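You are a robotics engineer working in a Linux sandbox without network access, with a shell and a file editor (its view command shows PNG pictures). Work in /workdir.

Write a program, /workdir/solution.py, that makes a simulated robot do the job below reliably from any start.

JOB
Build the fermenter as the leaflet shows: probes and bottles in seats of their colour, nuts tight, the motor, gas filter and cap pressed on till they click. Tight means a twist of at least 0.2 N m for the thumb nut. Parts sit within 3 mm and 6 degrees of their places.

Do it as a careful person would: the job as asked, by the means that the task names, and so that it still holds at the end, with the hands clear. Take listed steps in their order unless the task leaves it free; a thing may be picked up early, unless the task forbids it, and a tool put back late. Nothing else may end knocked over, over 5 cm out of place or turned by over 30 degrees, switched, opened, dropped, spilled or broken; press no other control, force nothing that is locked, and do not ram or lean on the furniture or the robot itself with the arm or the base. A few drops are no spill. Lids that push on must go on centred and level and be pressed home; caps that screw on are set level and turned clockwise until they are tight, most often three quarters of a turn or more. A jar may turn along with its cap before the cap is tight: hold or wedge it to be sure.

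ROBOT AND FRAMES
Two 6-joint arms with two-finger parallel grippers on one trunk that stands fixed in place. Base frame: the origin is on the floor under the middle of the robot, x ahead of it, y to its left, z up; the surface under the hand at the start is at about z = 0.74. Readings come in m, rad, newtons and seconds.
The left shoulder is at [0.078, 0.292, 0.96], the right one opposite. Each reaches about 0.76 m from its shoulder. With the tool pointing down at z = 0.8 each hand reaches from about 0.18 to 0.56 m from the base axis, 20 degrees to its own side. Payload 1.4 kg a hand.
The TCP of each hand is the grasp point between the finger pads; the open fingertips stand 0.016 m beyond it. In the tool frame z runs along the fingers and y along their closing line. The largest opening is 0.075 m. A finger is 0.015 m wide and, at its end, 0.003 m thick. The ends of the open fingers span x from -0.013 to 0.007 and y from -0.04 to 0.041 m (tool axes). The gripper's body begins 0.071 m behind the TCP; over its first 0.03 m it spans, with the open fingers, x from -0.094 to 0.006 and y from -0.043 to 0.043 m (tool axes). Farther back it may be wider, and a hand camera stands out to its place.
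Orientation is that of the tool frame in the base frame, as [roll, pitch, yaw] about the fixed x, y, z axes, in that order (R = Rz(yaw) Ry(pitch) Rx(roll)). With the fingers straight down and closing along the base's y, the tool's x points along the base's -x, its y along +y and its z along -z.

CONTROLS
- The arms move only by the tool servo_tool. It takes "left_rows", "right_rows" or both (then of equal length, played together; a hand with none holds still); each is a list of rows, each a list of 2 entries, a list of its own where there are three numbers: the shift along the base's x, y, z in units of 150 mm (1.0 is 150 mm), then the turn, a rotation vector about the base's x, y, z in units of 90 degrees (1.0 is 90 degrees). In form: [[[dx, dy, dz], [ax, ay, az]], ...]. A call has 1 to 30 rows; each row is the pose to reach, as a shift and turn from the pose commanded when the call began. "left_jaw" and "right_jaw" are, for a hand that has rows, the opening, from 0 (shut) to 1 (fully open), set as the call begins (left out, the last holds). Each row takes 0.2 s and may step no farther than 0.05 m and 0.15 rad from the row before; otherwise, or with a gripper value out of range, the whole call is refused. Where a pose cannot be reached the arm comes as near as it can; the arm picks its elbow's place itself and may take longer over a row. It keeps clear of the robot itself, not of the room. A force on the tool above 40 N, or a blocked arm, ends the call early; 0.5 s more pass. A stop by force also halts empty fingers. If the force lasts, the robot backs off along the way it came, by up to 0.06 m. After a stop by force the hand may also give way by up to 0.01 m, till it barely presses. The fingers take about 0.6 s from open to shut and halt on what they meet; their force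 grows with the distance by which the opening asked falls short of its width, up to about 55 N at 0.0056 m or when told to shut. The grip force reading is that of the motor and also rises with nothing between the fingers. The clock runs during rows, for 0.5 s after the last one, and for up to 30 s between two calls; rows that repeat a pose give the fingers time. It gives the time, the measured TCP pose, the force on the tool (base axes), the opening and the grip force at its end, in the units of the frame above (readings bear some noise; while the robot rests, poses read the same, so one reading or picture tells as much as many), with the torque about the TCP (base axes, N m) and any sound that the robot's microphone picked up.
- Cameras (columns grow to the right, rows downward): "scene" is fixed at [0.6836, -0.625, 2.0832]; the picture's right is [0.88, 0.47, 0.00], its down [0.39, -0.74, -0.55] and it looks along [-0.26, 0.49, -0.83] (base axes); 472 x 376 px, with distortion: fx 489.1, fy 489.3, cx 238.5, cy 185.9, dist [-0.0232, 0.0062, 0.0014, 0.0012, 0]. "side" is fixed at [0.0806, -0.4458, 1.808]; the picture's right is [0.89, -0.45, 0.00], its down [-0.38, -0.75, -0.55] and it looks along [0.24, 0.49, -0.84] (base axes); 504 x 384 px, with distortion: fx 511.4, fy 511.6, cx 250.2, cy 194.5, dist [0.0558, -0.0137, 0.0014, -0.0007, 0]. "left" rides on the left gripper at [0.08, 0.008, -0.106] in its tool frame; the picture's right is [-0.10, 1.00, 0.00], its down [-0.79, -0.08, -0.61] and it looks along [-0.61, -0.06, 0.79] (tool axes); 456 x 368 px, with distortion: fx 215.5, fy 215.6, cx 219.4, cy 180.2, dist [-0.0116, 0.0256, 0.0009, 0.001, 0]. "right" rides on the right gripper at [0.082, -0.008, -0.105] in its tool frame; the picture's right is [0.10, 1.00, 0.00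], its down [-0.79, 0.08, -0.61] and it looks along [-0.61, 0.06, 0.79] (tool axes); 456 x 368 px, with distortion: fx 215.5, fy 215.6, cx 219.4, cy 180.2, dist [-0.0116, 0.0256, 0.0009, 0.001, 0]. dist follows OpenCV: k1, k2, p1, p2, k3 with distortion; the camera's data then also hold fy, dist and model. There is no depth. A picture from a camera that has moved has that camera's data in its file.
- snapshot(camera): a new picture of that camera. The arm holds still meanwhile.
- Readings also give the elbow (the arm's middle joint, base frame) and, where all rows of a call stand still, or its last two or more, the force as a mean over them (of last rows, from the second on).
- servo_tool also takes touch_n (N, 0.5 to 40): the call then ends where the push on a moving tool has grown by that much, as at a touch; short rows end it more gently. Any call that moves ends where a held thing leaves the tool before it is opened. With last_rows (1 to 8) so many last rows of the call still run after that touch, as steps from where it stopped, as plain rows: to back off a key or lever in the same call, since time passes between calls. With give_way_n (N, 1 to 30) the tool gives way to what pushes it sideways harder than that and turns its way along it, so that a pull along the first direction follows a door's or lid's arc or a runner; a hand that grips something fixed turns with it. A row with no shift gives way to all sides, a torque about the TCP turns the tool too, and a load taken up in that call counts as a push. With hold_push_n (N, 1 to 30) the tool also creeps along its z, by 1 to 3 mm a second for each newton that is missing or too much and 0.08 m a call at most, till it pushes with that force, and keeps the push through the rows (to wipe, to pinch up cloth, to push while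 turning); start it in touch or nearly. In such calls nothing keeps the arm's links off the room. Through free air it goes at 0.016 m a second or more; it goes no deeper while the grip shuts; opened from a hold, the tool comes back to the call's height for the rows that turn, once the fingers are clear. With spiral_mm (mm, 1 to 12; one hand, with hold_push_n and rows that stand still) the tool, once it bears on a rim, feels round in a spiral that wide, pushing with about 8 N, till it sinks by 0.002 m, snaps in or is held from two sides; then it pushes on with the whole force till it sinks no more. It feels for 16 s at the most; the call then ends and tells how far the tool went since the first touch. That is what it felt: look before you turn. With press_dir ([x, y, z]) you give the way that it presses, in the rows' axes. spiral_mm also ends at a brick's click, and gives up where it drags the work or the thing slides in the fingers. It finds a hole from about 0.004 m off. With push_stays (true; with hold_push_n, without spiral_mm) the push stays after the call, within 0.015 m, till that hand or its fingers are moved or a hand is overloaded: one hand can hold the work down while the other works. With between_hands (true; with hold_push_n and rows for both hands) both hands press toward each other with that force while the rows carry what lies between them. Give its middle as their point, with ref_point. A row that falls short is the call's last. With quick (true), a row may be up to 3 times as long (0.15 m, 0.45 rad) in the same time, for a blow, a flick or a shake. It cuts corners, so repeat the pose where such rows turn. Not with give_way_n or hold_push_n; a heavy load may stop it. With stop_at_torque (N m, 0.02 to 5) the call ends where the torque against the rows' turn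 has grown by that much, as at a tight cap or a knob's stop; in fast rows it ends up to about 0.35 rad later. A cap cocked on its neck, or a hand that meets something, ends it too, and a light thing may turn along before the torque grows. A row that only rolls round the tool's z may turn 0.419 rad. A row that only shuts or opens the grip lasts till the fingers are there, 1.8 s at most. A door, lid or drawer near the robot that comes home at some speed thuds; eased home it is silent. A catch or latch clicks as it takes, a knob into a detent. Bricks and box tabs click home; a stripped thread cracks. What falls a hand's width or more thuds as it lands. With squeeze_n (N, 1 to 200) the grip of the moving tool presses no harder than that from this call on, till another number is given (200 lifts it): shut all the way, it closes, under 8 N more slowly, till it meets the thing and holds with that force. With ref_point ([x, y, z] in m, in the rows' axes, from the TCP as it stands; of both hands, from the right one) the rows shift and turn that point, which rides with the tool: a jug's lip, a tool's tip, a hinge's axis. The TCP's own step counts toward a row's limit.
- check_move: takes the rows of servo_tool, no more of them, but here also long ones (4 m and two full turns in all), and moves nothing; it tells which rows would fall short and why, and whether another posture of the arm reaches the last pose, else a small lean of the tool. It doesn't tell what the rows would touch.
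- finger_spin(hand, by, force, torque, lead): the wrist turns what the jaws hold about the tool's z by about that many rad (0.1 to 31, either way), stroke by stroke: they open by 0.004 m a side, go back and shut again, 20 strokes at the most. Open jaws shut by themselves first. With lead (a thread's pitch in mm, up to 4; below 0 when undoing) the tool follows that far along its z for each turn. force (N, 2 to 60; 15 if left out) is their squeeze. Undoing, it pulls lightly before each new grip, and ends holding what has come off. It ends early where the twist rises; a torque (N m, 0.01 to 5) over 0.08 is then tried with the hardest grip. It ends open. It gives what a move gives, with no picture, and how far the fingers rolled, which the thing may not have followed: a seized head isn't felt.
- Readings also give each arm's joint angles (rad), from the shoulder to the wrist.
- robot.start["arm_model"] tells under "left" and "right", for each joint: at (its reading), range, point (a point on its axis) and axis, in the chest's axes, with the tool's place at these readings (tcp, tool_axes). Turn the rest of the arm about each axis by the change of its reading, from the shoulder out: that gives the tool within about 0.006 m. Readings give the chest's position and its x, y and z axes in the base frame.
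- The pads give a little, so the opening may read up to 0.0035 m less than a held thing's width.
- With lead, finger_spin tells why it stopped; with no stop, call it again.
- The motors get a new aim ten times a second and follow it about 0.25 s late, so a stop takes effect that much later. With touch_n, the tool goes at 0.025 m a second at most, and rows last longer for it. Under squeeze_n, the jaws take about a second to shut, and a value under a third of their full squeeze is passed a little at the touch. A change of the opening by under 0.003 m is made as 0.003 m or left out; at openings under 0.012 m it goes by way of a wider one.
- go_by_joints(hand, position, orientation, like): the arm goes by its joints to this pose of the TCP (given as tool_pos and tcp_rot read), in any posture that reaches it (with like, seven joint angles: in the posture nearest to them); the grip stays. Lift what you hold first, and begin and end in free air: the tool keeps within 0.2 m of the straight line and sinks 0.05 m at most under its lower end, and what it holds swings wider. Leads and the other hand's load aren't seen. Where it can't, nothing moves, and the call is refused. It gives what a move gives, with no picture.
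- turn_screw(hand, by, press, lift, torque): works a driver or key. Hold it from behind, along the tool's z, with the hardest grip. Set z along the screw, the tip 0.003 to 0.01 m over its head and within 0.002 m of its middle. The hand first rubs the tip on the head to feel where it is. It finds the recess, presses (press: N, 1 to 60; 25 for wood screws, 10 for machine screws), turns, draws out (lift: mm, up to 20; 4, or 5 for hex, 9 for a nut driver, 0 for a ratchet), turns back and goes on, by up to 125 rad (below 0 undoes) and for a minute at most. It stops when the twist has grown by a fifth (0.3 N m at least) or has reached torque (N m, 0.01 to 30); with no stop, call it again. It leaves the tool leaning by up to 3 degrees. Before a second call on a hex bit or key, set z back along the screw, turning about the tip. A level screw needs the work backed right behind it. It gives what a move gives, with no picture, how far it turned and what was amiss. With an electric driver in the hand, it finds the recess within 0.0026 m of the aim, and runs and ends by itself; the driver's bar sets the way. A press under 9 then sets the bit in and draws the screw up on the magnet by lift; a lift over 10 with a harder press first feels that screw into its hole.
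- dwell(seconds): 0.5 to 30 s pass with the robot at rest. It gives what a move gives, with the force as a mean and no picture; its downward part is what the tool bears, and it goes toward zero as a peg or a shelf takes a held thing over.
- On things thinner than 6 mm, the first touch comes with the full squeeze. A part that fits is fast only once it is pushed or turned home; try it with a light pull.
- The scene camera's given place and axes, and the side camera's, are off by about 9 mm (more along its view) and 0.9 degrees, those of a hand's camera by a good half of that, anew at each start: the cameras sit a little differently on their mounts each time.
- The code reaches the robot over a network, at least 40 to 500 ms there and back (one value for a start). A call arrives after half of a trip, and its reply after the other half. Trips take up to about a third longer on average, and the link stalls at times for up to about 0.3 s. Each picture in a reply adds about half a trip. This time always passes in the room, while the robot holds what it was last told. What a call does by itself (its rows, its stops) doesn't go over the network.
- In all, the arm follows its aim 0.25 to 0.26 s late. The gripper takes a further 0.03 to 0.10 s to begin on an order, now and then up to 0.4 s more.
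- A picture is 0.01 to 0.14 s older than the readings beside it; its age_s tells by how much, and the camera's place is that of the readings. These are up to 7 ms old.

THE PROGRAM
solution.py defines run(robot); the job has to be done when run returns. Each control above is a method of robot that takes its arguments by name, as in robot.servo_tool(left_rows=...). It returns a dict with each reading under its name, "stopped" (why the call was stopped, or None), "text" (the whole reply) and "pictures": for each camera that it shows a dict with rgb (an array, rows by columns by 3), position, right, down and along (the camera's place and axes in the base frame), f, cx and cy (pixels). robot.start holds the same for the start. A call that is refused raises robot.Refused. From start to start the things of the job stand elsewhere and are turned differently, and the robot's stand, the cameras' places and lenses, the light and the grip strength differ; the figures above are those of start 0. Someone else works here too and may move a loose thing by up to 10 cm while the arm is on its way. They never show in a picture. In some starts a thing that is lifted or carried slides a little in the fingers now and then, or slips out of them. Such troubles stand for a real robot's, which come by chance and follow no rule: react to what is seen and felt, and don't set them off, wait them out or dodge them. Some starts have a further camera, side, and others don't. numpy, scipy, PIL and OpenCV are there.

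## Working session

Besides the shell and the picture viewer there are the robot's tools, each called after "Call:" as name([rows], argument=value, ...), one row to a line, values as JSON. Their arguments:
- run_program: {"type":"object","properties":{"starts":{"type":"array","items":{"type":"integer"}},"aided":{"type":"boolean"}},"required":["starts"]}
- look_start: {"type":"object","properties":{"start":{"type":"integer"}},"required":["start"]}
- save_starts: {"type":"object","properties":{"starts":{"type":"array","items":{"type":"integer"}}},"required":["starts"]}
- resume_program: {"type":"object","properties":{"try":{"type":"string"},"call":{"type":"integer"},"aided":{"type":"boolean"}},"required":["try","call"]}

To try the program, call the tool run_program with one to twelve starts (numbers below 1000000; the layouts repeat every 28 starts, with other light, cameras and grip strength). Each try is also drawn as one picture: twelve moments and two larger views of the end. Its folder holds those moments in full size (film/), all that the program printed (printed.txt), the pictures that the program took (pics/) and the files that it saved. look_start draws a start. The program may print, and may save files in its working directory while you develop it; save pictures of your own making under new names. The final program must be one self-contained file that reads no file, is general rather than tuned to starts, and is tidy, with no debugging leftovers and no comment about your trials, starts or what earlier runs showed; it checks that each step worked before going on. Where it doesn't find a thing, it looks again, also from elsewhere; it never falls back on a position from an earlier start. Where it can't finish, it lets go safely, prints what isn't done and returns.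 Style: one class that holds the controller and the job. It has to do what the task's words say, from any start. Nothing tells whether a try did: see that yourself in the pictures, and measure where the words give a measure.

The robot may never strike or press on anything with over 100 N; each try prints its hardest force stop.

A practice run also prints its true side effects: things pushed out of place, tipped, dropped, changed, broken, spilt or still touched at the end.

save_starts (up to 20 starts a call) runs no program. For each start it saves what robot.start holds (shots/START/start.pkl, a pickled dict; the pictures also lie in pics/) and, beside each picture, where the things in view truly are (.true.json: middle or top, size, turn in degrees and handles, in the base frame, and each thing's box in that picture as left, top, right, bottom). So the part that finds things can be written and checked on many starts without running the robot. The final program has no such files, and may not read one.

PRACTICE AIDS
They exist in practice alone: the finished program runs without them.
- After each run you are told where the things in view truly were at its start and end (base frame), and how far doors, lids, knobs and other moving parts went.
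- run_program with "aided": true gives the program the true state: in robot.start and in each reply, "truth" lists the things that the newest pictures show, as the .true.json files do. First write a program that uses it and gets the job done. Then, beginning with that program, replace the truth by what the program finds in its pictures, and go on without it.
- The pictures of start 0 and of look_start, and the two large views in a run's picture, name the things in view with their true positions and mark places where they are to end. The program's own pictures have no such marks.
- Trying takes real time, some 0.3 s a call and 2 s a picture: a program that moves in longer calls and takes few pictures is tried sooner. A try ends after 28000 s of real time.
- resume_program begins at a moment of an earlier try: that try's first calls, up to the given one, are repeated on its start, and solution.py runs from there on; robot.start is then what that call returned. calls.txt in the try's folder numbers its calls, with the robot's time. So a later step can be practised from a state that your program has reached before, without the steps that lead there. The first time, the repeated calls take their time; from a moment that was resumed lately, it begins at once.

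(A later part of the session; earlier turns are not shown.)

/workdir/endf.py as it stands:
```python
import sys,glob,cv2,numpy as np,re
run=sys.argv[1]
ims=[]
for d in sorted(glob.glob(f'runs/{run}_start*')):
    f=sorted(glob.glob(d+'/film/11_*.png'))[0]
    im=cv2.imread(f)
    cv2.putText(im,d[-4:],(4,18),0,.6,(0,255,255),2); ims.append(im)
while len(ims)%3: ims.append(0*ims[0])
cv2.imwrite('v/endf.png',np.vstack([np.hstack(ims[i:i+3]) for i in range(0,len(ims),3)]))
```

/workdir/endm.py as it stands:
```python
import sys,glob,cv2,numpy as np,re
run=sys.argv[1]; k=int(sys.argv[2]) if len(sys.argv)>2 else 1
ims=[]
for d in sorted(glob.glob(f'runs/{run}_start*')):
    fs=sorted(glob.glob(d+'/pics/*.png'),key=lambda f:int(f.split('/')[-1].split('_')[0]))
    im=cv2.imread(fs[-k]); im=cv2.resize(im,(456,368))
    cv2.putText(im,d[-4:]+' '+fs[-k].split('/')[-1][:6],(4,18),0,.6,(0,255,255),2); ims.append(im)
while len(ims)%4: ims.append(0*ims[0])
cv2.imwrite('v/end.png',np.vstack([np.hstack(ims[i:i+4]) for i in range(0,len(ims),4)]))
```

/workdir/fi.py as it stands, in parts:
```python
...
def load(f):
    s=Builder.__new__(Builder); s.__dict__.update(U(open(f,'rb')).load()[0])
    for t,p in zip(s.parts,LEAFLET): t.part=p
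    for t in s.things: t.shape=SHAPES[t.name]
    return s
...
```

Call:
run_program(starts=[1072,1073,1074,1075,1076,1077,1078,1079,1080,1081,1082,1083])

```text
start 1072: the program ran to its end; ended at 1847 s after 857 calls; force stops 0; side effects: none; picture: runs/046_start1072/film.png
truly, at the start (base frame, m): culture vessel middle [0.43, 0.337, 0.792], turned -66.0 degrees; baffle cage middle [0.467, 0.523, 0.784], turned 173.0 degrees; sealing ring middle [0.217, 0.345, 0.748], turned -95.0 degrees; fermenter head middle [0.261, 0.605, 0.755], turned -66.0 degrees; stirrer middle [0.273, -0.127, 0.812], turned 148.0 degrees; blue acidity probe middle [0.431, -0.238, 0.83], turned -90.0 degrees; yellow temperature probe middle [0.431, -0.148, 0.83], turned -90.0 degrees; black sampling tube middle [0.431, -0.328, 0.823], turned -90.0 degrees; green gas tube middle [0.431, -0.193, 0.827], turned -90.0 degrees; red condenser middle [0.431, -0.283, 0.886], turned -90.0 degrees; acid bottle middle [0.261, -0.298, 0.758], turned 109.0 degrees; alkali bottle middle [0.213, -0.384, 0.778], turned 62.0 degrees; inoculum vial middle [0.314, -0.197, 0.772], turned 27.0 degrees; thumb nut middle [0.186, 0.128, 0.749], turned -25.0 degrees; thumb nut middle [0.347, -0.13, 0.749], turned 47.0 degrees; thumb nut middle [0.336, -0.254, 0.749], turned -156.0 degrees
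truly, at the end (base frame, m): culture vessel middle [0.331, 0.1, 0.807], turned -128.0 degrees; baffle cage middle [0.331, 0.099, 0.804], turned 118.0 degrees; sealing ring middle [0.331, 0.099, 0.856], turned -94.0 degrees; fermenter head middle [0.344, 0.1, 0.879], turned -90.0 degrees; stirrer middle [0.33, 0.1, 0.854], turned 178.0 degrees; blue acidity probe middle [0.302, 0.121, 0.856], turned -75.0 degrees; yellow temperature probe middle [0.302, 0.078, 0.856], turned -105.0 degrees; black sampling tube middle [0.341, 0.066, 0.849], turned -60.0 degrees; green gas tube middle [0.342, 0.134, 0.853], turned -46.0 degrees; red condenser middle [0.366, 0.1, 0.912], turned -22.0 degrees; acid bottle middle [0.385, 0.21, 0.793], turned 83.0 degrees; alkali bottle middle [0.385, -0.009, 0.793], turned 77.0 degrees; inoculum vial middle [0.264, -0.014, 0.787], turned 58.0 degrees; thumb nut middle [0.304, 0.027, 0.883], turned -41.0 degrees; thumb nut middle [0.409, 0.1, 0.883], turned 45.0 degrees; thumb nut middle [0.304, 0.173, 0.883], turned -126.0 degrees
acid bottle: it does not show in the fingers as it should
The fermenter is built.

start 1073: the program ran to its end; ended at 1949 s after 852 calls; force stops 0; side effects: none; picture: runs/046_start1073/film.png
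truly, at the start (base frame, m): culture vessel middle [0.496, 0.329, 0.792], turned 16.0 degrees; baffle cage middle [0.555, 0.518, 0.784], turned -86.0 degrees; sealing ring middle [0.276, 0.329, 0.748], turned -90.0 degrees; fermenter head middle [0.313, 0.489, 0.755], turned 178.0 degrees; stirrer middle [0.57, 0.019, 0.812], turned 46.0 degrees; blue acidity probe middle [0.481, -0.238, 0.83], turned -90.0 degrees; yellow temperature probe middle [0.481, -0.148, 0.83], turned -90.0 degrees; black sampling tube middle [0.481, -0.328, 0.823], turned -90.0 degrees; green gas tube middle [0.481, -0.193, 0.827], turned -90.0 degrees; red condenser middle [0.481, -0.283, 0.886], turned -90.0 degrees; acid bottle middle [0.332, -0.292, 0.778], turned 76.0 degrees; alkali bottle middle [0.398, -0.322, 0.778], turned 12.0 degrees; inoculum vial middle [0.512, -0.024, 0.772], turned -57.0 degrees; thumb nut middle [0.231, -0.288, 0.749], turned -115.0 degrees; thumb nut middle [0.372, -0.173, 0.749], turned -63.0 degrees; thumb nut middle [0.258, -0.154, 0.749], turned -72.0 degrees
truly, at the end (base frame, m): culture vessel middle [0.381, 0.099, 0.808], turned -60.0 degrees; baffle cage middle [0.382, 0.1, 0.804], turned 167.0 degrees; sealing ring middle [0.381, 0.1, 0.856], turned 179.0 degrees; fermenter head middle [0.395, 0.1, 0.879], turned -90.0 degrees; stirrer middle [0.381, 0.1, 0.854], turned 50.0 degrees; blue acidity probe middle [0.352, 0.122, 0.856], turned -76.0 degrees; yellow temperature probe middle [0.352, 0.079, 0.856], turned -75.0 degrees; black sampling tube middle [0.392, 0.066, 0.849], turned -60.0 degrees; green gas tube middle [0.392, 0.134, 0.853], turned -44.0 degrees; red condenser middle [0.417, 0.1, 0.912], turned -48.0 degrees; acid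 bottle middle [0.436, 0.21, 0.793], turned 92.0 degrees; alkali bottle middle [0.435, -0.01, 0.793], turned 57.0 degrees; inoculum vial middle [0.315, -0.014, 0.787], turned 123.0 degrees; thumb nut middle [0.459, 0.1, 0.883], turned 116.0 degrees; thumb nut middle [0.354, 0.173, 0.884], turned 36.0 degrees; thumb nut middle [0.354, 0.027, 0.884], turned -1.0 degrees
The fermenter is built.

start 1074: the program ran to its end; ended at 1907 s after 818 calls; force stops 0; side effects: none; picture: runs/046_start1074/film.png
truly, at the start (base frame, m): culture vessel middle [0.442, 0.272, 0.792], turned -83.0 degrees; baffle cage middle [0.596, 0.396, 0.784], turned 153.0 degrees; sealing ring middle [0.265, 0.298, 0.748], turned -93.0 degrees; fermenter head middle [0.356, 0.519, 0.755], turned -80.0 degrees; stirrer middle [0.358, -0.499, 0.812], turned -28.0 degrees; blue acidity probe middle [0.481, -0.288, 0.83], turned -90.0 degrees; yellow temperature probe middle [0.481, -0.198, 0.83], turned -90.0 degrees; black sampling tube middle [0.481, -0.378, 0.823], turned -90.0 degrees; green gas tube middle [0.481, -0.243, 0.827], turned -90.0 degrees; red condenser middle [0.481, -0.333, 0.886], turned -90.0 degrees; acid bottle middle [0.341, -0.214, 0.778], turned 100.0 degrees; alkali bottle middle [0.644, -0.437, 0.778], turned 168.0 degrees; inoculum vial middle [0.247, -0.415, 0.772], turned 105.0 degrees; thumb nut middle [0.265, -0.356, 0.749], turned -3.0 degrees; thumb nut middle [0.252, -0.059, 0.749], turned 156.0 degrees; thumb nut middle [0.34, -0.282, 0.749], turned -150.0 degrees
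truly, at the end (base frame, m): culture vessel middle [0.381, 0.048, 0.807], turned -159.0 degrees; baffle cage middle [0.383, 0.048, 0.804], turned 58.0 degrees; sealing ring middle [0.381, 0.049, 0.856], turned -108.0 degrees; fermenter head middle [0.395, 0.05, 0.879], turned -90.0 degrees; stirrer middle [0.381, 0.05, 0.854], turned 49.0 degrees; blue acidity probe middle [0.353, 0.071, 0.856], turned -75.0 degrees; yellow temperature probe middle [0.352, 0.029, 0.856], turned -60.0 degrees; black sampling tube middle [0.392, 0.016, 0.849], turned -45.0 degrees; green gas tube middle [0.392, 0.084, 0.853], turned -46.0 degrees; red condenser middle [0.417, 0.05, 0.912], turned -14.0 degrees; acid bottle middle [0.436, 0.16, 0.793], turned 115.0 degrees; alkali bottle middle [0.435, -0.06, 0.793], turned -163.0 degrees; inoculum vial middle [0.315, -0.063, 0.787], turned -59.0 degrees; thumb nut middle [0.459, 0.05, 0.883], turned 107.0 degrees; thumb nut middle [0.354, 0.123, 0.883], turned -149.0 degrees; thumb nut middle [0.354, -0.023, 0.883], turned -47.0 degrees
cage: it is not where it was
The fermenter is built.

start 1075: the program ran to its end; ended at 1884 s after 878 calls; force stops 0; side effects: none; picture: runs/046_start1075/film.png
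truly, at the start (base frame, m): culture vessel middle [0.564, 0.255, 0.792], turned -80.0 degrees; baffle cage middle [0.524, 0.439, 0.784], turned -18.0 degrees; sealing ring middle [0.372, 0.231, 0.748], turned -97.0 degrees; fermenter head middle [0.337, 0.396, 0.755], turned 178.0 degrees; stirrer middle [0.423, -0.38, 0.812], turned -147.0 degrees; blue acidity probe middle [0.531, -0.338, 0.83], turned -90.0 degrees; yellow temperature probe middle [0.531, -0.248, 0.83], turned -90.0 degrees; black sampling tube middle [0.531, -0.428, 0.823], turned -90.0 degrees; green gas tube middle [0.531, -0.293, 0.827], turned -90.0 degrees; red condenser middle [0.531, -0.383, 0.886], turned -90.0 degrees; acid bottle middle [0.431, -0.221, 0.778], turned 44.0 degrees; alkali bottle middle [0.66, -0.442, 0.778], turned -74.0 degrees; inoculum vial middle [0.253, -0.437, 0.772], turned -147.0 degrees; thumb nut middle [0.577, 0.084, 0.749], turned -150.0 degrees; thumb nut middle [0.285, -0.369, 0.749], turned -129.0 degrees; thumb nut middle [0.284, 0.051, 0.749], turned 116.0 degrees
truly, at the end (base frame, m): culture vessel middle [0.432, 0.0, 0.808], turned -123.0 degrees; baffle cage middle [0.433, 0.0, 0.804], turned -77.0 degrees; sealing ring middle [0.432, -0.001, 0.856], turned -126.0 degrees; fermenter head middle [0.444, -0.001, 0.879], turned -90.0 degrees; stirrer middle [0.43, -0.001, 0.854], turned -87.0 degrees; blue acidity probe middle [0.402, 0.02, 0.856], turned -45.0 degrees; yellow temperature probe middle [0.401, -0.022, 0.856], turned -45.0 degrees; black sampling tube middle [0.442, -0.035, 0.849], turned -45.0 degrees; green gas tube middle [0.442, 0.033, 0.853], turned -30.0 degrees; red condenser middle [0.466, -0.001, 0.912], turned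 -2.0 degrees; acid bottle middle [0.485, 0.11, 0.793], turned 45.0 degrees; alkali bottle middle [0.486, -0.11, 0.793], turned -43.0 degrees; inoculum vial middle [0.365, -0.114, 0.787], turned 168.0 degrees; thumb nut middle [0.509, 0.0, 0.883], turned 46.0 degrees; thumb nut middle [0.404, -0.073, 0.883], turned 145.0 degrees; thumb nut middle [0.404, 0.073, 0.884], turned -151.0 degrees
head: it is not where it was
The fermenter is built.

start 1076: the program ran to its end; ended at 2007 s after 882 calls; force stops 0; side effects: none; picture: runs/046_start1076/film.png
truly, at the start (base frame, m): culture vessel middle [0.486, 0.484, 0.792], turned -109.0 degrees; baffle cage middle [0.473, 0.671, 0.784], turned 97.0 degrees; sealing ring middle [0.291, 0.438, 0.748], turned -96.0 degrees; fermenter head middle [0.292, 0.608, 0.755], turned 176.0 degrees; stirrer middle [0.541, 0.245, 0.812], turned 30.0 degrees; blue acidity probe middle [0.481, -0.138, 0.83], turned -90.0 degrees; yellow temperature probe middle [0.481, -0.048, 0.83], turned -90.0 degrees; black sampling tube middle [0.481, -0.228, 0.823], turned -90.0 degrees; green gas tube middle [0.481, -0.093, 0.827], turned -90.0 degrees; red condenser middle [0.481, -0.183, 0.886], turned -90.0 degrees; acid bottle middle [0.229, -0.159, 0.778], turned -5.0 degrees; alkali bottle middle [0.246, 0.057, 0.778], turned 1.0 degrees; inoculum vial middle [0.46, -0.302, 0.772], turned -96.0 degrees; thumb nut middle [0.313, 0.019, 0.749], turned -28.0 degrees; thumb nut middle [0.286, -0.133, 0.749], turned -77.0 degrees; thumb nut middle [0.294, -0.258, 0.749], turned -12.0 degrees
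truly, at the end (base frame, m): culture vessel middle [0.382, 0.201, 0.807], turned 176.0 degrees; baffle cage middle [0.381, 0.201, 0.804], turned 48.0 degrees; sealing ring middle [0.381, 0.2, 0.856], turned -79.0 degrees; fermenter head middle [0.395, 0.2, 0.879], turned -90.0 degrees; stirrer middle [0.381, 0.201, 0.854], turned 16.0 degrees; blue acidity probe middle [0.353, 0.221, 0.856], turned -63.0 degrees; yellow temperature probe middle [0.352, 0.179, 0.856], turned 0.0 degrees; black sampling tube middle [0.392, 0.167, 0.849], turned -31.0 degrees; green gas tube middle [0.392, 0.234, 0.853], turned 15.0 degrees; red condenser middle [0.417, 0.201, 0.912], turned -33.0 degrees; acid bottle middle [0.436, 0.309, 0.793], turned 57.0 degrees; alkali bottle middle [0.435, 0.09, 0.793], turned 61.0 degrees; inoculum vial middle [0.315, 0.088, 0.787], turned 144.0 degrees; thumb nut middle [0.459, 0.2, 0.883], turned -47.0 degrees; thumb nut middle [0.354, 0.273, 0.883], turned -152.0 degrees; thumb nut middle [0.354, 0.127, 0.883], turned 138.0 degrees
cage: it rolls between the fingers
nut: stopped in row 7 (right hand): the held thing left the tool; the commanded pose is now the measured one
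acid bottle: stopped in row 6 (left hand): the held thing left the tool; the commanded pose is now the measured one
The fermenter is built.

start 1077: the program ran to its end; ended at 1692 s after 813 calls; force stops 0; side effects: none; picture: runs/046_start1077/film.png
truly, at the start (base frame, m): culture vessel middle [0.448, 0.367, 0.792], turned -174.0 degrees; baffle cage middle [0.624, 0.523, 0.784], turned -142.0 degrees; sealing ring middle [0.274, 0.34, 0.748], turned -107.0 degrees; fermenter head middle [0.308, 0.604, 0.755], turned 2.0 degrees; stirrer middle [0.642, -0.273, 0.812], turned -129.0 degrees; blue acidity probe middle [0.481, -0.238, 0.83], turned -90.0 degrees; yellow temperature probe middle [0.481, -0.148, 0.83], turned -90.0 degrees; black sampling tube middle [0.481, -0.328, 0.823], turned -90.0 degrees; green gas tube middle [0.481, -0.193, 0.827], turned -90.0 degrees; red condenser middle [0.481, -0.283, 0.886], turned -90.0 degrees; acid bottle middle [0.33, -0.352, 0.778], turned 10.0 degrees; alkali bottle middle [0.219, 0.002, 0.778], turned 69.0 degrees; inoculum vial middle [0.622, -0.191, 0.772], turned -132.0 degrees; thumb nut middle [0.26, -0.186, 0.749], turned 120.0 degrees; thumb nut middle [0.338, -0.225, 0.749], turned -43.0 degrees; thumb nut middle [0.398, -0.233, 0.749], turned -14.0 degrees
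truly, at the end (base frame, m): culture vessel middle [0.381, 0.1, 0.807], turned 109.0 degrees; baffle cage middle [0.38, 0.098, 0.804], turned 160.0 degrees; sealing ring middle [0.382, 0.099, 0.856], turned -108.0 degrees; fermenter head middle [0.394, 0.1, 0.879], turned -90.0 degrees; stirrer middle [0.38, 0.1, 0.854], turned -99.0 degrees; blue acidity probe middle [0.352, 0.122, 0.856], turned -45.0 degrees; yellow temperature probe middle [0.352, 0.079, 0.856], turned -60.0 degrees; black sampling tube middle [0.392, 0.066, 0.849], turned -60.0 degrees; green gas tube middle [0.392, 0.135, 0.853], turned -57.0 degrees; red condenser middle [0.416, 0.101, 0.912], turned -45.0 degrees; acid bottle middle [0.435, 0.21, 0.793], turned 176.0 degrees; alkali bottle middle [0.436, -0.011, 0.793], turned -51.0 degrees; inoculum vial middle [0.315, -0.013, 0.787], turned -147.0 degrees; thumb nut middle [0.459, 0.1, 0.883], turned 97.0 degrees; thumb nut middle [0.354, 0.027, 0.883], turned -2.0 degrees; thumb nut middle [0.354, 0.173, 0.883], turned 39.0 degrees
The fermenter is built.

start 1078: the program ran to its end; ended at 1519 s after 794 calls; force stops 0; side effects: none; picture: runs/046_start1078/film.png
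truly, at the start (base frame, m): culture vessel middle [0.434, 0.316, 0.792], turned 170.0 degrees; baffle cage middle [0.595, 0.377, 0.784], turned 92.0 degrees; sealing ring middle [0.246, 0.335, 0.748], turned -87.0 degrees; fermenter head middle [0.284, 0.502, 0.755], turned -176.0 degrees; stirrer middle [0.507, 0.043, 0.812], turned 110.0 degrees; blue acidity probe middle [0.431, -0.238, 0.83], turned -90.0 degrees; yellow temperature probe middle [0.431, -0.148, 0.83], turned -90.0 degrees; black sampling tube middle [0.431, -0.328, 0.823], turned -90.0 degrees; green gas tube middle [0.431, -0.193, 0.827], turned -90.0 degrees; red condenser middle [0.431, -0.283, 0.886], turned -90.0 degrees; acid bottle middle [0.213, -0.285, 0.778], turned -174.0 degrees; alkali bottle middle [0.289, -0.404, 0.778], turned -35.0 degrees; inoculum vial middle [0.282, -0.168, 0.772], turned -86.0 degrees; thumb nut middle [0.232, -0.096, 0.749], turned 0.0 degrees; thumb nut middle [0.324, -0.103, 0.749], turned 69.0 degrees; thumb nut middle [0.203, -0.038, 0.749], turned 169.0 degrees
truly, at the end (base frame, m): culture vessel middle [0.332, 0.099, 0.807], turned 110.0 degrees; baffle cage middle [0.333, 0.099, 0.804], turned 73.0 degrees; sealing ring middle [0.332, 0.099, 0.856], turned -86.0 degrees; fermenter head middle [0.344, 0.1, 0.879], turned -90.0 degrees; stirrer middle [0.331, 0.1, 0.854], turned 110.0 degrees; blue acidity probe middle [0.301, 0.122, 0.856], turned 15.0 degrees; yellow temperature probe middle [0.302, 0.079, 0.856], turned -105.0 degrees; black sampling tube middle [0.342, 0.066, 0.849], turned -43.0 degrees; green gas tube middle [0.342, 0.134, 0.853], turned -44.0 degrees; red condenser middle [0.366, 0.1, 0.912], turned 0.0 degrees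; acid bottle middle [0.385, 0.21, 0.793], turned -114.0 degrees; alkali bottle middle [0.385, -0.01, 0.793], turned -34.0 degrees; inoculum vial middle [0.266, -0.013, 0.787], turned 139.0 degrees; thumb nut middle [0.304, 0.173, 0.883], turned 4.0 degrees; thumb nut middle [0.409, 0.1, 0.883], turned 135.0 degrees; thumb nut middle [0.304, 0.027, 0.883], turned 37.0 degrees
The fermenter is built.

start 1079: the program ran to its end; ended at 1788 s after 899 calls; force stops 0; side effects: none; picture: runs/046_start1079/film.png
truly, at the start (base frame, m): culture vessel middle [0.415, 0.245, 0.792], turned 18.0 degrees; baffle cage middle [0.497, 0.409, 0.784], turned -170.0 degrees; sealing ring middle [0.223, 0.227, 0.748], turned -92.0 degrees; fermenter head middle [0.248, 0.479, 0.755], turned 81.0 degrees; stirrer middle [0.212, -0.188, 0.756], turned 53.0 degrees; blue acidity probe middle [0.431, -0.338, 0.83], turned -90.0 degrees; yellow temperature probe middle [0.431, -0.248, 0.83], turned -90.0 degrees; black sampling tube middle [0.431, -0.428, 0.823], turned -90.0 degrees; green gas tube middle [0.431, -0.293, 0.827], turned -90.0 degrees; red condenser middle [0.431, -0.383, 0.886], turned -90.0 degrees; acid bottle middle [0.349, -0.214, 0.778], turned -85.0 degrees; alkali bottle middle [0.481, -0.509, 0.778], turned -91.0 degrees; inoculum vial middle [0.512, -0.032, 0.772], turned 146.0 degrees; thumb nut middle [0.321, -0.353, 0.749], turned -128.0 degrees; thumb nut middle [0.174, -0.275, 0.749], turned -42.0 degrees; thumb nut middle [0.282, -0.238, 0.749], turned 18.0 degrees
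truly, at the end (base frame, m): culture vessel middle [0.331, 0.001, 0.807], turned -43.0 degrees; baffle cage middle [0.33, 0.003, 0.804], turned 147.0 degrees; sealing ring middle [0.332, 0.001, 0.856], turned -61.0 degrees; fermenter head middle [0.344, 0.0, 0.879], turned -90.0 degrees; stirrer middle [0.331, 0.0, 0.854], turned 102.0 degrees; blue acidity probe middle [0.301, 0.022, 0.856], turned -45.0 degrees; yellow temperature probe middle [0.301, -0.021, 0.856], turned 0.0 degrees; black sampling tube middle [0.342, -0.035, 0.849], turned -31.0 degrees; green gas tube middle [0.342, 0.034, 0.853], turned 30.0 degrees; red condenser middle [0.367, 0.0, 0.912], turned 32.0 degrees; acid bottle middle [0.386, 0.11, 0.793], turned -85.0 degrees; alkali bottle middle [0.385, -0.11, 0.793], turned 0.0 degrees; inoculum vial middle [0.264, -0.114, 0.787], turned 146.0 degrees; thumb nut middle [0.409, 0.0, 0.883], turned 37.0 degrees; thumb nut middle [0.304, -0.073, 0.883], turned 72.0 degrees; thumb nut middle [0.304, 0.073, 0.883], turned 178.0 degrees
The fermenter is built.

start 1080: the program ran to its end; ended at 1778 s after 1007 calls; force stops 0; side effects: none; picture: runs/046_start1080/film.png
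truly, at the start (base frame, m): culture vessel middle [0.523, 0.4, 0.792], turned 6.0 degrees; baffle cage middle [0.538, 0.59, 0.784], turned 121.0 degrees; sealing ring middle [0.336, 0.369, 0.748], turned -86.0 degrees; fermenter head middle [0.327, 0.538, 0.755], turned 177.0 degrees; stirrer middle [0.578, 0.09, 0.812], turned 120.0 degrees; blue acidity probe middle [0.531, -0.188, 0.83], turned -90.0 degrees; yellow temperature probe middle [0.531, -0.098, 0.83], turned -90.0 degrees; black sampling tube middle [0.531, -0.278, 0.823], turned -90.0 degrees; green gas tube middle [0.531, -0.143, 0.827], turned -90.0 degrees; red condenser middle [0.531, -0.233, 0.886], turned -90.0 degrees; acid bottle middle [0.579, -0.373, 0.778], turned -110.0 degrees; alkali bottle middle [0.277, -0.143, 0.778], turned 73.0 degrees; inoculum vial middle [0.371, -0.201, 0.772], turned -70.0 degrees; thumb nut middle [0.643, -0.089, 0.749], turned 14.0 degrees; thumb nut middle [0.287, 0.046, 0.749], turned 74.0 degrees; thumb nut middle [0.419, -0.344, 0.749], turned 127.0 degrees
truly, at the end (base frame, m): culture vessel middle [0.432, 0.15, 0.807], turned -54.0 degrees; baffle cage middle [0.43, 0.151, 0.804], turned 74.0 degrees; sealing ring middle [0.431, 0.15, 0.856], turned -101.0 degrees; fermenter head middle [0.445, 0.15, 0.879], turned -90.0 degrees; stirrer middle [0.431, 0.151, 0.854], turned 105.0 degrees; blue acidity probe middle [0.403, 0.172, 0.856], turned -60.0 degrees; yellow temperature probe middle [0.402, 0.13, 0.856], turned -58.0 degrees; black sampling tube middle [0.442, 0.116, 0.849], turned -32.0 degrees; green gas tube middle [0.442, 0.184, 0.853], turned -135.0 degrees; red condenser middle [0.467, 0.15, 0.912], turned -45.0 degrees; acid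 bottle middle [0.485, 0.26, 0.793], turned 71.0 degrees; alkali bottle middle [0.486, 0.04, 0.793], turned 57.0 degrees; inoculum vial middle [0.364, 0.037, 0.787], turned -39.0 degrees; thumb nut middle [0.404, 0.077, 0.883], turned 29.0 degrees; thumb nut middle [0.509, 0.15, 0.883], turned 45.0 degrees; thumb nut middle [0.404, 0.223, 0.883], turned -164.0 degrees
The fermenter is built.

start 1081: the program ran to its end; ended at 1899 s after 964 calls; force stops 0; side effects: none; picture: runs/046_start1081/film.png
truly, at the start (base frame, m): culture vessel middle [0.557, 0.312, 0.792], turned 176.0 degrees; baffle cage middle [0.673, 0.505, 0.784], turned -37.0 degrees; sealing ring middle [0.391, 0.329, 0.748], turned -167.0 degrees; fermenter head middle [0.393, 0.535, 0.755], turned 157.0 degrees; stirrer middle [0.661, -0.255, 0.812], turned 122.0 degrees; blue acidity probe middle [0.531, -0.238, 0.83], turned -90.0 degrees; yellow temperature probe middle [0.531, -0.148, 0.83], turned -90.0 degrees; black sampling tube middle [0.531, -0.328, 0.823], turned -90.0 degrees; green gas tube middle [0.531, -0.193, 0.827], turned -90.0 degrees; red condenser middle [0.531, -0.283, 0.886], turned -90.0 degrees; acid bottle middle [0.286, 0.039, 0.778], turned -160.0 degrees; alkali bottle middle [0.265, -0.364, 0.778], turned -83.0 degrees; inoculum vial middle [0.367, -0.084, 0.772], turned 3.0 degrees; thumb nut middle [0.437, -0.282, 0.749], turned 125.0 degrees; thumb nut middle [0.288, -0.272, 0.749], turned 110.0 degrees; thumb nut middle [0.27, -0.11, 0.749], turned -159.0 degrees
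truly, at the end (base frame, m): culture vessel middle [0.431, 0.101, 0.807], turned 101.0 degrees; baffle cage middle [0.431, 0.1, 0.804], turned -66.0 degrees; sealing ring middle [0.43, 0.1, 0.856], turned 147.0 degrees; fermenter head middle [0.444, 0.1, 0.879], turned -90.0 degrees; stirrer middle [0.43, 0.1, 0.854], turned 137.0 degrees; blue acidity probe middle [0.402, 0.121, 0.856], turned -16.0 degrees; yellow temperature probe middle [0.401, 0.079, 0.856], turned -60.0 degrees; black sampling tube middle [0.442, 0.066, 0.849], turned -31.0 degrees; green gas tube middle [0.442, 0.134, 0.853], turned -30.0 degrees; red condenser middle [0.466, 0.1, 0.912], turned -60.0 degrees; acid bottle middle [0.485, 0.21, 0.793], turned -114.0 degrees; alkali bottle middle [0.485, -0.01, 0.793], turned -8.0 degrees; inoculum vial middle [0.365, -0.013, 0.787], turned 3.0 degrees; thumb nut middle [0.509, 0.1, 0.883], turned 90.0 degrees; thumb nut middle [0.404, 0.027, 0.883], turned -58.0 degrees; stirrer motor middle [0.43, 0.1, 0.945], turned 36.0 degrees
cap: it is not where it was
filter: it does not show in the fingers as it should
The fermenter is built.

start 1082: the program ran to its end; ended at 1721 s after 890 calls; force stops 0; side effects: none; picture: runs/046_start1082/film.png
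truly, at the start (base frame, m): culture vessel middle [0.433, 0.468, 0.792], turned 164.0 degrees; baffle cage middle [0.45, 0.639, 0.784], turned -174.0 degrees; sealing ring middle [0.23, 0.431, 0.748], turned -85.0 degrees; fermenter head middle [0.238, 0.628, 0.755], turned -171.0 degrees; stirrer middle [0.488, 0.113, 0.812], turned 130.0 degrees; blue acidity probe middle [0.431, -0.138, 0.83], turned -90.0 degrees; yellow temperature probe middle [0.431, -0.048, 0.83], turned -90.0 degrees; black sampling tube middle [0.431, -0.228, 0.823], turned -90.0 degrees; green gas tube middle [0.431, -0.093, 0.827], turned -90.0 degrees; red condenser middle [0.431, -0.183, 0.886], turned -90.0 degrees; acid bottle middle [0.287, -0.062, 0.778], turned 45.0 degrees; alkali bottle middle [0.489, -0.027, 0.778], turned 31.0 degrees; inoculum vial middle [0.195, 0.072, 0.772], turned -17.0 degrees; thumb nut middle [0.195, 0.209, 0.749], turned 75.0 degrees; thumb nut middle [0.352, -0.07, 0.749], turned -110.0 degrees; thumb nut middle [0.179, -0.087, 0.749], turned 59.0 degrees
truly, at the end (base frame, m): culture vessel middle [0.331, 0.201, 0.807], turned 164.0 degrees; baffle cage middle [0.33, 0.201, 0.804], turned 110.0 degrees; sealing ring middle [0.331, 0.202, 0.856], turned -113.0 degrees; fermenter head middle [0.344, 0.2, 0.879], turned -90.0 degrees; stirrer middle [0.33, 0.2, 0.854], turned 146.0 degrees; blue acidity probe middle [0.302, 0.222, 0.856], turned -75.0 degrees; yellow temperature probe middle [0.301, 0.179, 0.856], turned -1.0 degrees; black sampling tube middle [0.342, 0.166, 0.849], turned -16.0 degrees; green gas tube middle [0.342, 0.234, 0.853], turned 30.0 degrees; red condenser middle [0.367, 0.2, 0.912], turned -59.0 degrees; acid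 bottle middle [0.385, 0.31, 0.793], turned 121.0 degrees; alkali bottle middle [0.386, 0.089, 0.793], turned 77.0 degrees; inoculum vial middle [0.266, 0.087, 0.787], turned -77.0 degrees; thumb nut middle [0.304, 0.127, 0.883], turned 118.0 degrees; thumb nut middle [0.409, 0.2, 0.883], turned -101.0 degrees; thumb nut middle [0.304, 0.273, 0.883], turned -84.0 degrees
cap: it is not where it was
The fermenter is built.

start 1083: the program ran to its end; ended at 1678 s after 827 calls; force stops 0; side effects: none; picture: runs/046_start1083/film.png
truly, at the start (base frame, m): culture vessel middle [0.438, 0.254, 0.792], turned 80.0 degrees; baffle cage middle [0.511, 0.443, 0.784], turned 92.0 degrees; sealing ring middle [0.253, 0.23, 0.748], turned 18.0 degrees; fermenter head middle [0.288, 0.472, 0.755], turned -178.0 degrees; stirrer middle [0.331, -0.534, 0.812], turned -15.0 degrees; blue acidity probe middle [0.431, -0.338, 0.83], turned -90.0 degrees; yellow temperature probe middle [0.431, -0.248, 0.83], turned -90.0 degrees; black sampling tube middle [0.431, -0.428, 0.823], turned -90.0 degrees; green gas tube middle [0.431, -0.293, 0.827], turned -90.0 degrees; red condenser middle [0.431, -0.383, 0.886], turned -90.0 degrees; acid bottle middle [0.252, -0.289, 0.778], turned 13.0 degrees; alkali bottle middle [0.232, -0.392, 0.778], turned 89.0 degrees; inoculum vial middle [0.317, -0.251, 0.772], turned 124.0 degrees; thumb nut middle [0.179, -0.076, 0.749], turned -118.0 degrees; thumb nut middle [0.244, -0.238, 0.749], turned -1.0 degrees; thumb nut middle [0.452, -0.548, 0.749], turned 118.0 degrees
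truly, at the end (base frame, m): culture vessel middle [0.331, 0.0, 0.807], turned -11.0 degrees; baffle cage middle [0.332, 0.0, 0.804], turned 46.0 degrees; sealing ring middle [0.33, 0.001, 0.856], turned -73.0 degrees; fermenter head middle [0.345, 0.001, 0.879], turned -90.0 degrees; stirrer middle [0.331, 0.0, 0.854], turned 76.0 degrees; blue acidity probe middle [0.302, 0.022, 0.856], turned -30.0 degrees; yellow temperature probe middle [0.302, -0.021, 0.856], turned -105.0 degrees; black sampling tube middle [0.343, -0.034, 0.849], turned -30.0 degrees; green gas tube middle [0.342, 0.034, 0.853], turned 30.0 degrees; red condenser middle [0.367, 0.001, 0.912], turned 20.0 degrees; acid bottle middle [0.385, 0.11, 0.793], turned 56.0 degrees; alkali bottle middle [0.385, -0.11, 0.793], turned 43.0 degrees; inoculum vial middle [0.265, -0.114, 0.787], turned -41.0 degrees; thumb nut middle [0.409, 0.0, 0.883], turned 92.0 degrees; thumb nut middle [0.304, -0.073, 0.883], turned -61.0 degrees; thumb nut middle [0.304, 0.073, 0.883], turned -65.0 degrees
cage: it rolls between the fingers
head: stopped in row 4 (left hand): the held thing left the tool; the commanded pose is now the measured one
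The fermenter is built.
```

```bash
cd /workdir; awk 'length>120{print FILENAME": "FNR": "$0}' src/*.py; python endm.py 046; python endt.py 046 0.011 0.034 0.935 0.1; python endf.py 046; cat endt.py | head -30
```

```text
src/i_job.py: 169:         bore = make_berth(None, pose((*frame[:2, 3], TABLE_Z + 6 * MM)), [(0, TABLE_Z + nut.shape.height)], watched=True)
"""endt.py run dx dy z half : latest hand picture of each try that shows the point B+(dx,dy), z"""
import sys,glob,cv2,json,numpy as np
run=sys.argv[1]; dx,dy,z,half=map(float,sys.argv[2:6])
def base(s):
    for f in glob.glob(f'shots/{s%28}/pics/*.true.json')+glob.glob(f'shots/{s%28+28}/pics/*.true.json'):
        for t in json.load(open(f))['things']:
            if t['name'].startswith('yellow'): return np.array(t['centre'][:2])+(-.1,.248)
            if t['name'].startswith('blue acid'): return np.array(t['centre'][:2])+(-.1,.338)
ims=[]
for d in sorted(glob.glob(f'runs/{run}_start*')):
    s=int(d.split('start')[-1]); p=np.r_[base(s)+(dx,dy),z]
    fs=sorted(glob.glob(d+'/pics/*.png'),key=lambda f:-int(f.split('/')[-1].split('_')[0]))
    for k,f in enumerate(fs):
        c=json.load(open(f[:-3]+'json')); v=p-c['position']; D=v@c['along']
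        if not .08<D<.5 or c['position'][2]<.97: continue
        u=c['cx']+c['f']*(v@c['right'])/D; w=c['cy']+c['f']*(v@c['down'])/D
        if 25<u<430 and 15<w<340 and (w<150 or abs(u-219)>45+(w-150)*.7): break
    r=half*c['f']/D; sc=160/r
    im=cv2.warpAffine(cv2.imread(f),np.array([[sc,0,160-sc*u],[0,sc,160-sc*w]]),(320,320),flags=cv2.INTER_CUBIC)
    cv2.putText(im,f'{s} {f.split("/")[-1][:6]} -{k}',(4,18),0,.6,(0,255,255),2); ims.append(im)
while len(ims)%4: ims.append(0*ims[0])
cv2.imwrite('v/endt.png',np.vstack([np.hstack(ims[i:i+4]) for i in range(0,len(ims),4)]))
```

View /workdir/v/endt.png

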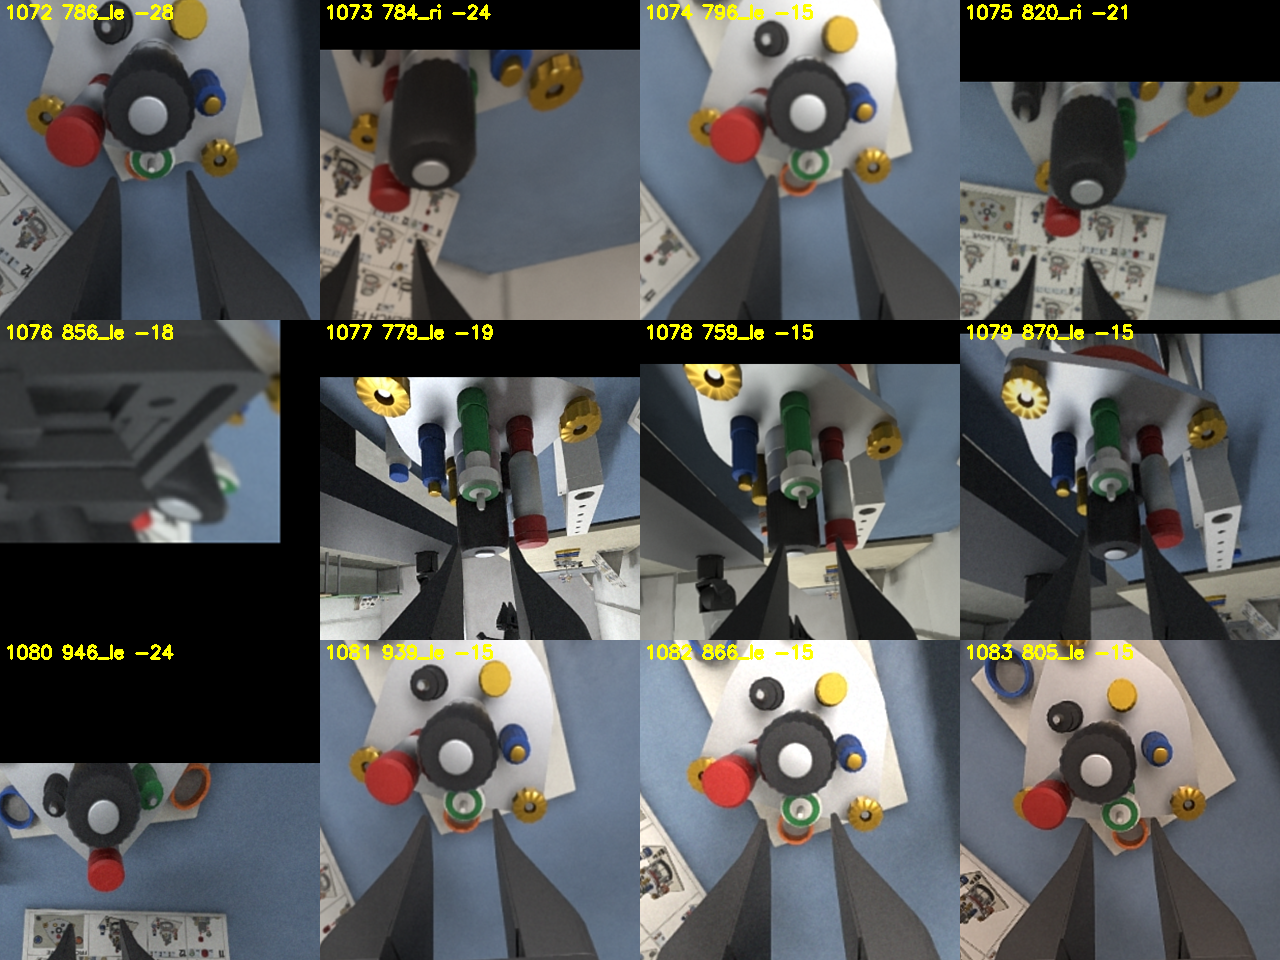

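View /workdir/v/endf.png

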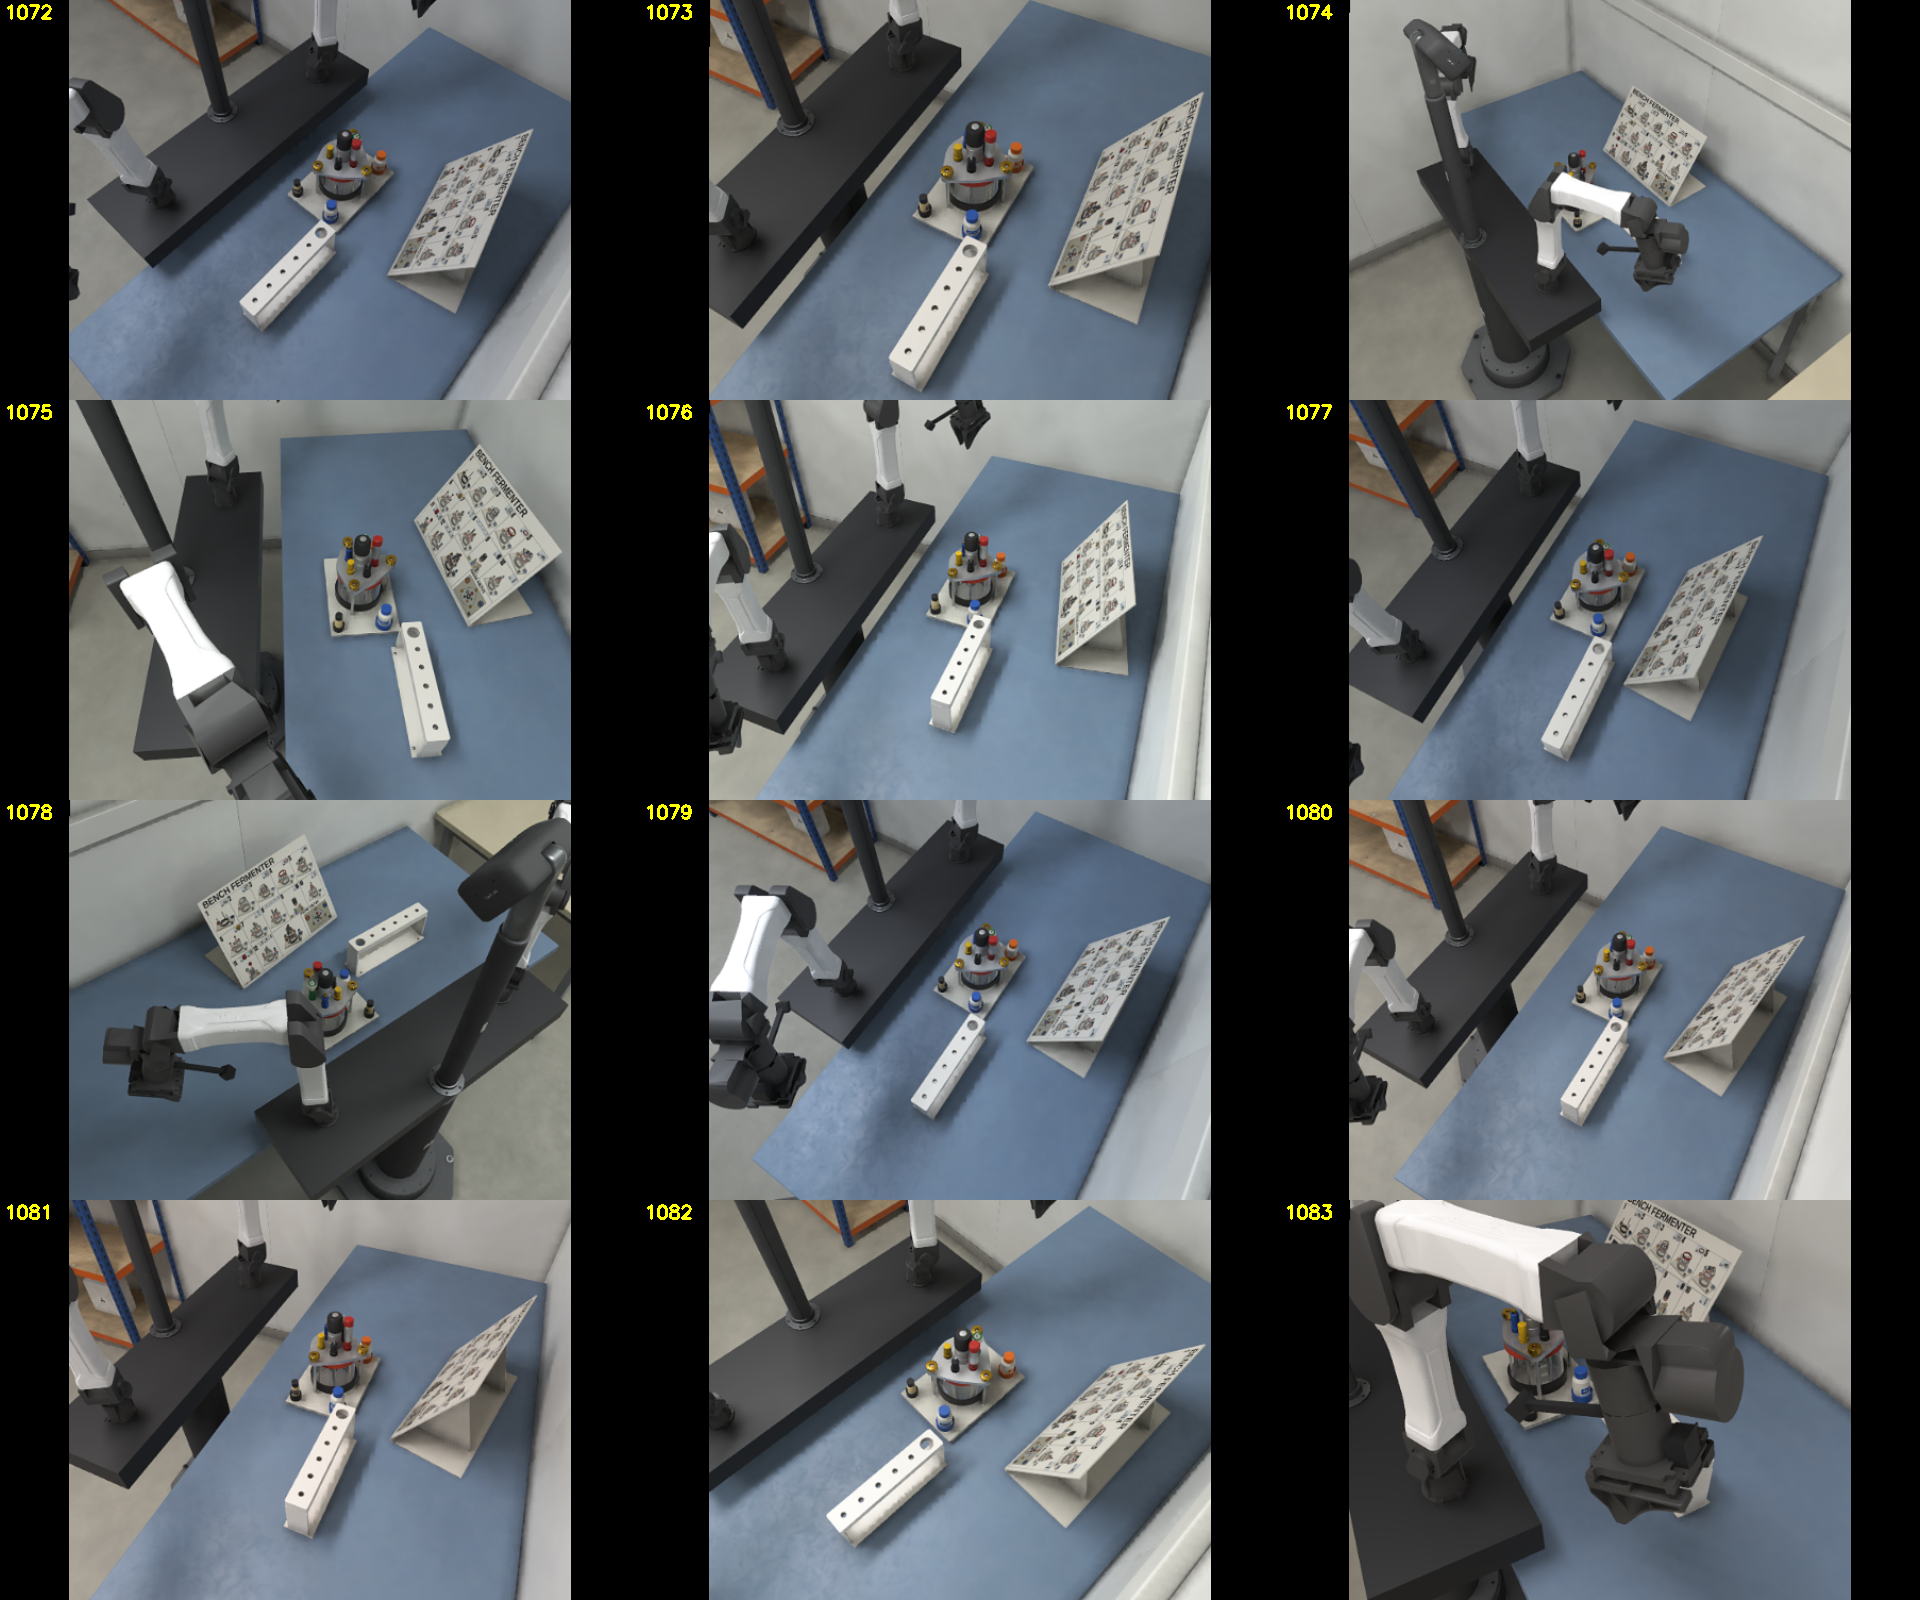

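```bash
cd /workdir && python - <<'E'
import glob,cv2,json,numpy as np
rows=[]
for s,(x,y) in {1073:(.392,.134),1075:(.442,.033),1080:(.442,.184),1076:(.392,.234)}.items():
    fs=sorted(glob.glob(f'runs/046_start{s}/pics/*.png'),key=lambda f:int(f.split('/')[-1].split('_')[0]))[-32:]
    p=np.array([x,y,.93]); ims=[]
    for f in fs:
        c=json.load(open(f[:-3]+'json')); v=p-c['position']; D=v@c['along']
        if not .06<D<.5: continue
        u=c['cx']+c['f']*(v@c['right'])/D; w=c['cy']+c['f']*(v@c['down'])/D
        if not(0<u<456 and -20<w<170): continue
        im=cv2.imread(f)[0:240,100:340].copy(); cv2.putText(im,f'{s} {f.split("/")[-1][:6]}',(4,230),0,.6,(0,255,255),2); ims.append(im)
    ims=ims[-5:]; rows.append(np.hstack(ims+[0*ims[0]]*(5-len(ims))))
cv2.imwrite('v/a.png',np.vstack(rows))
E
```

```text
(no output)
```

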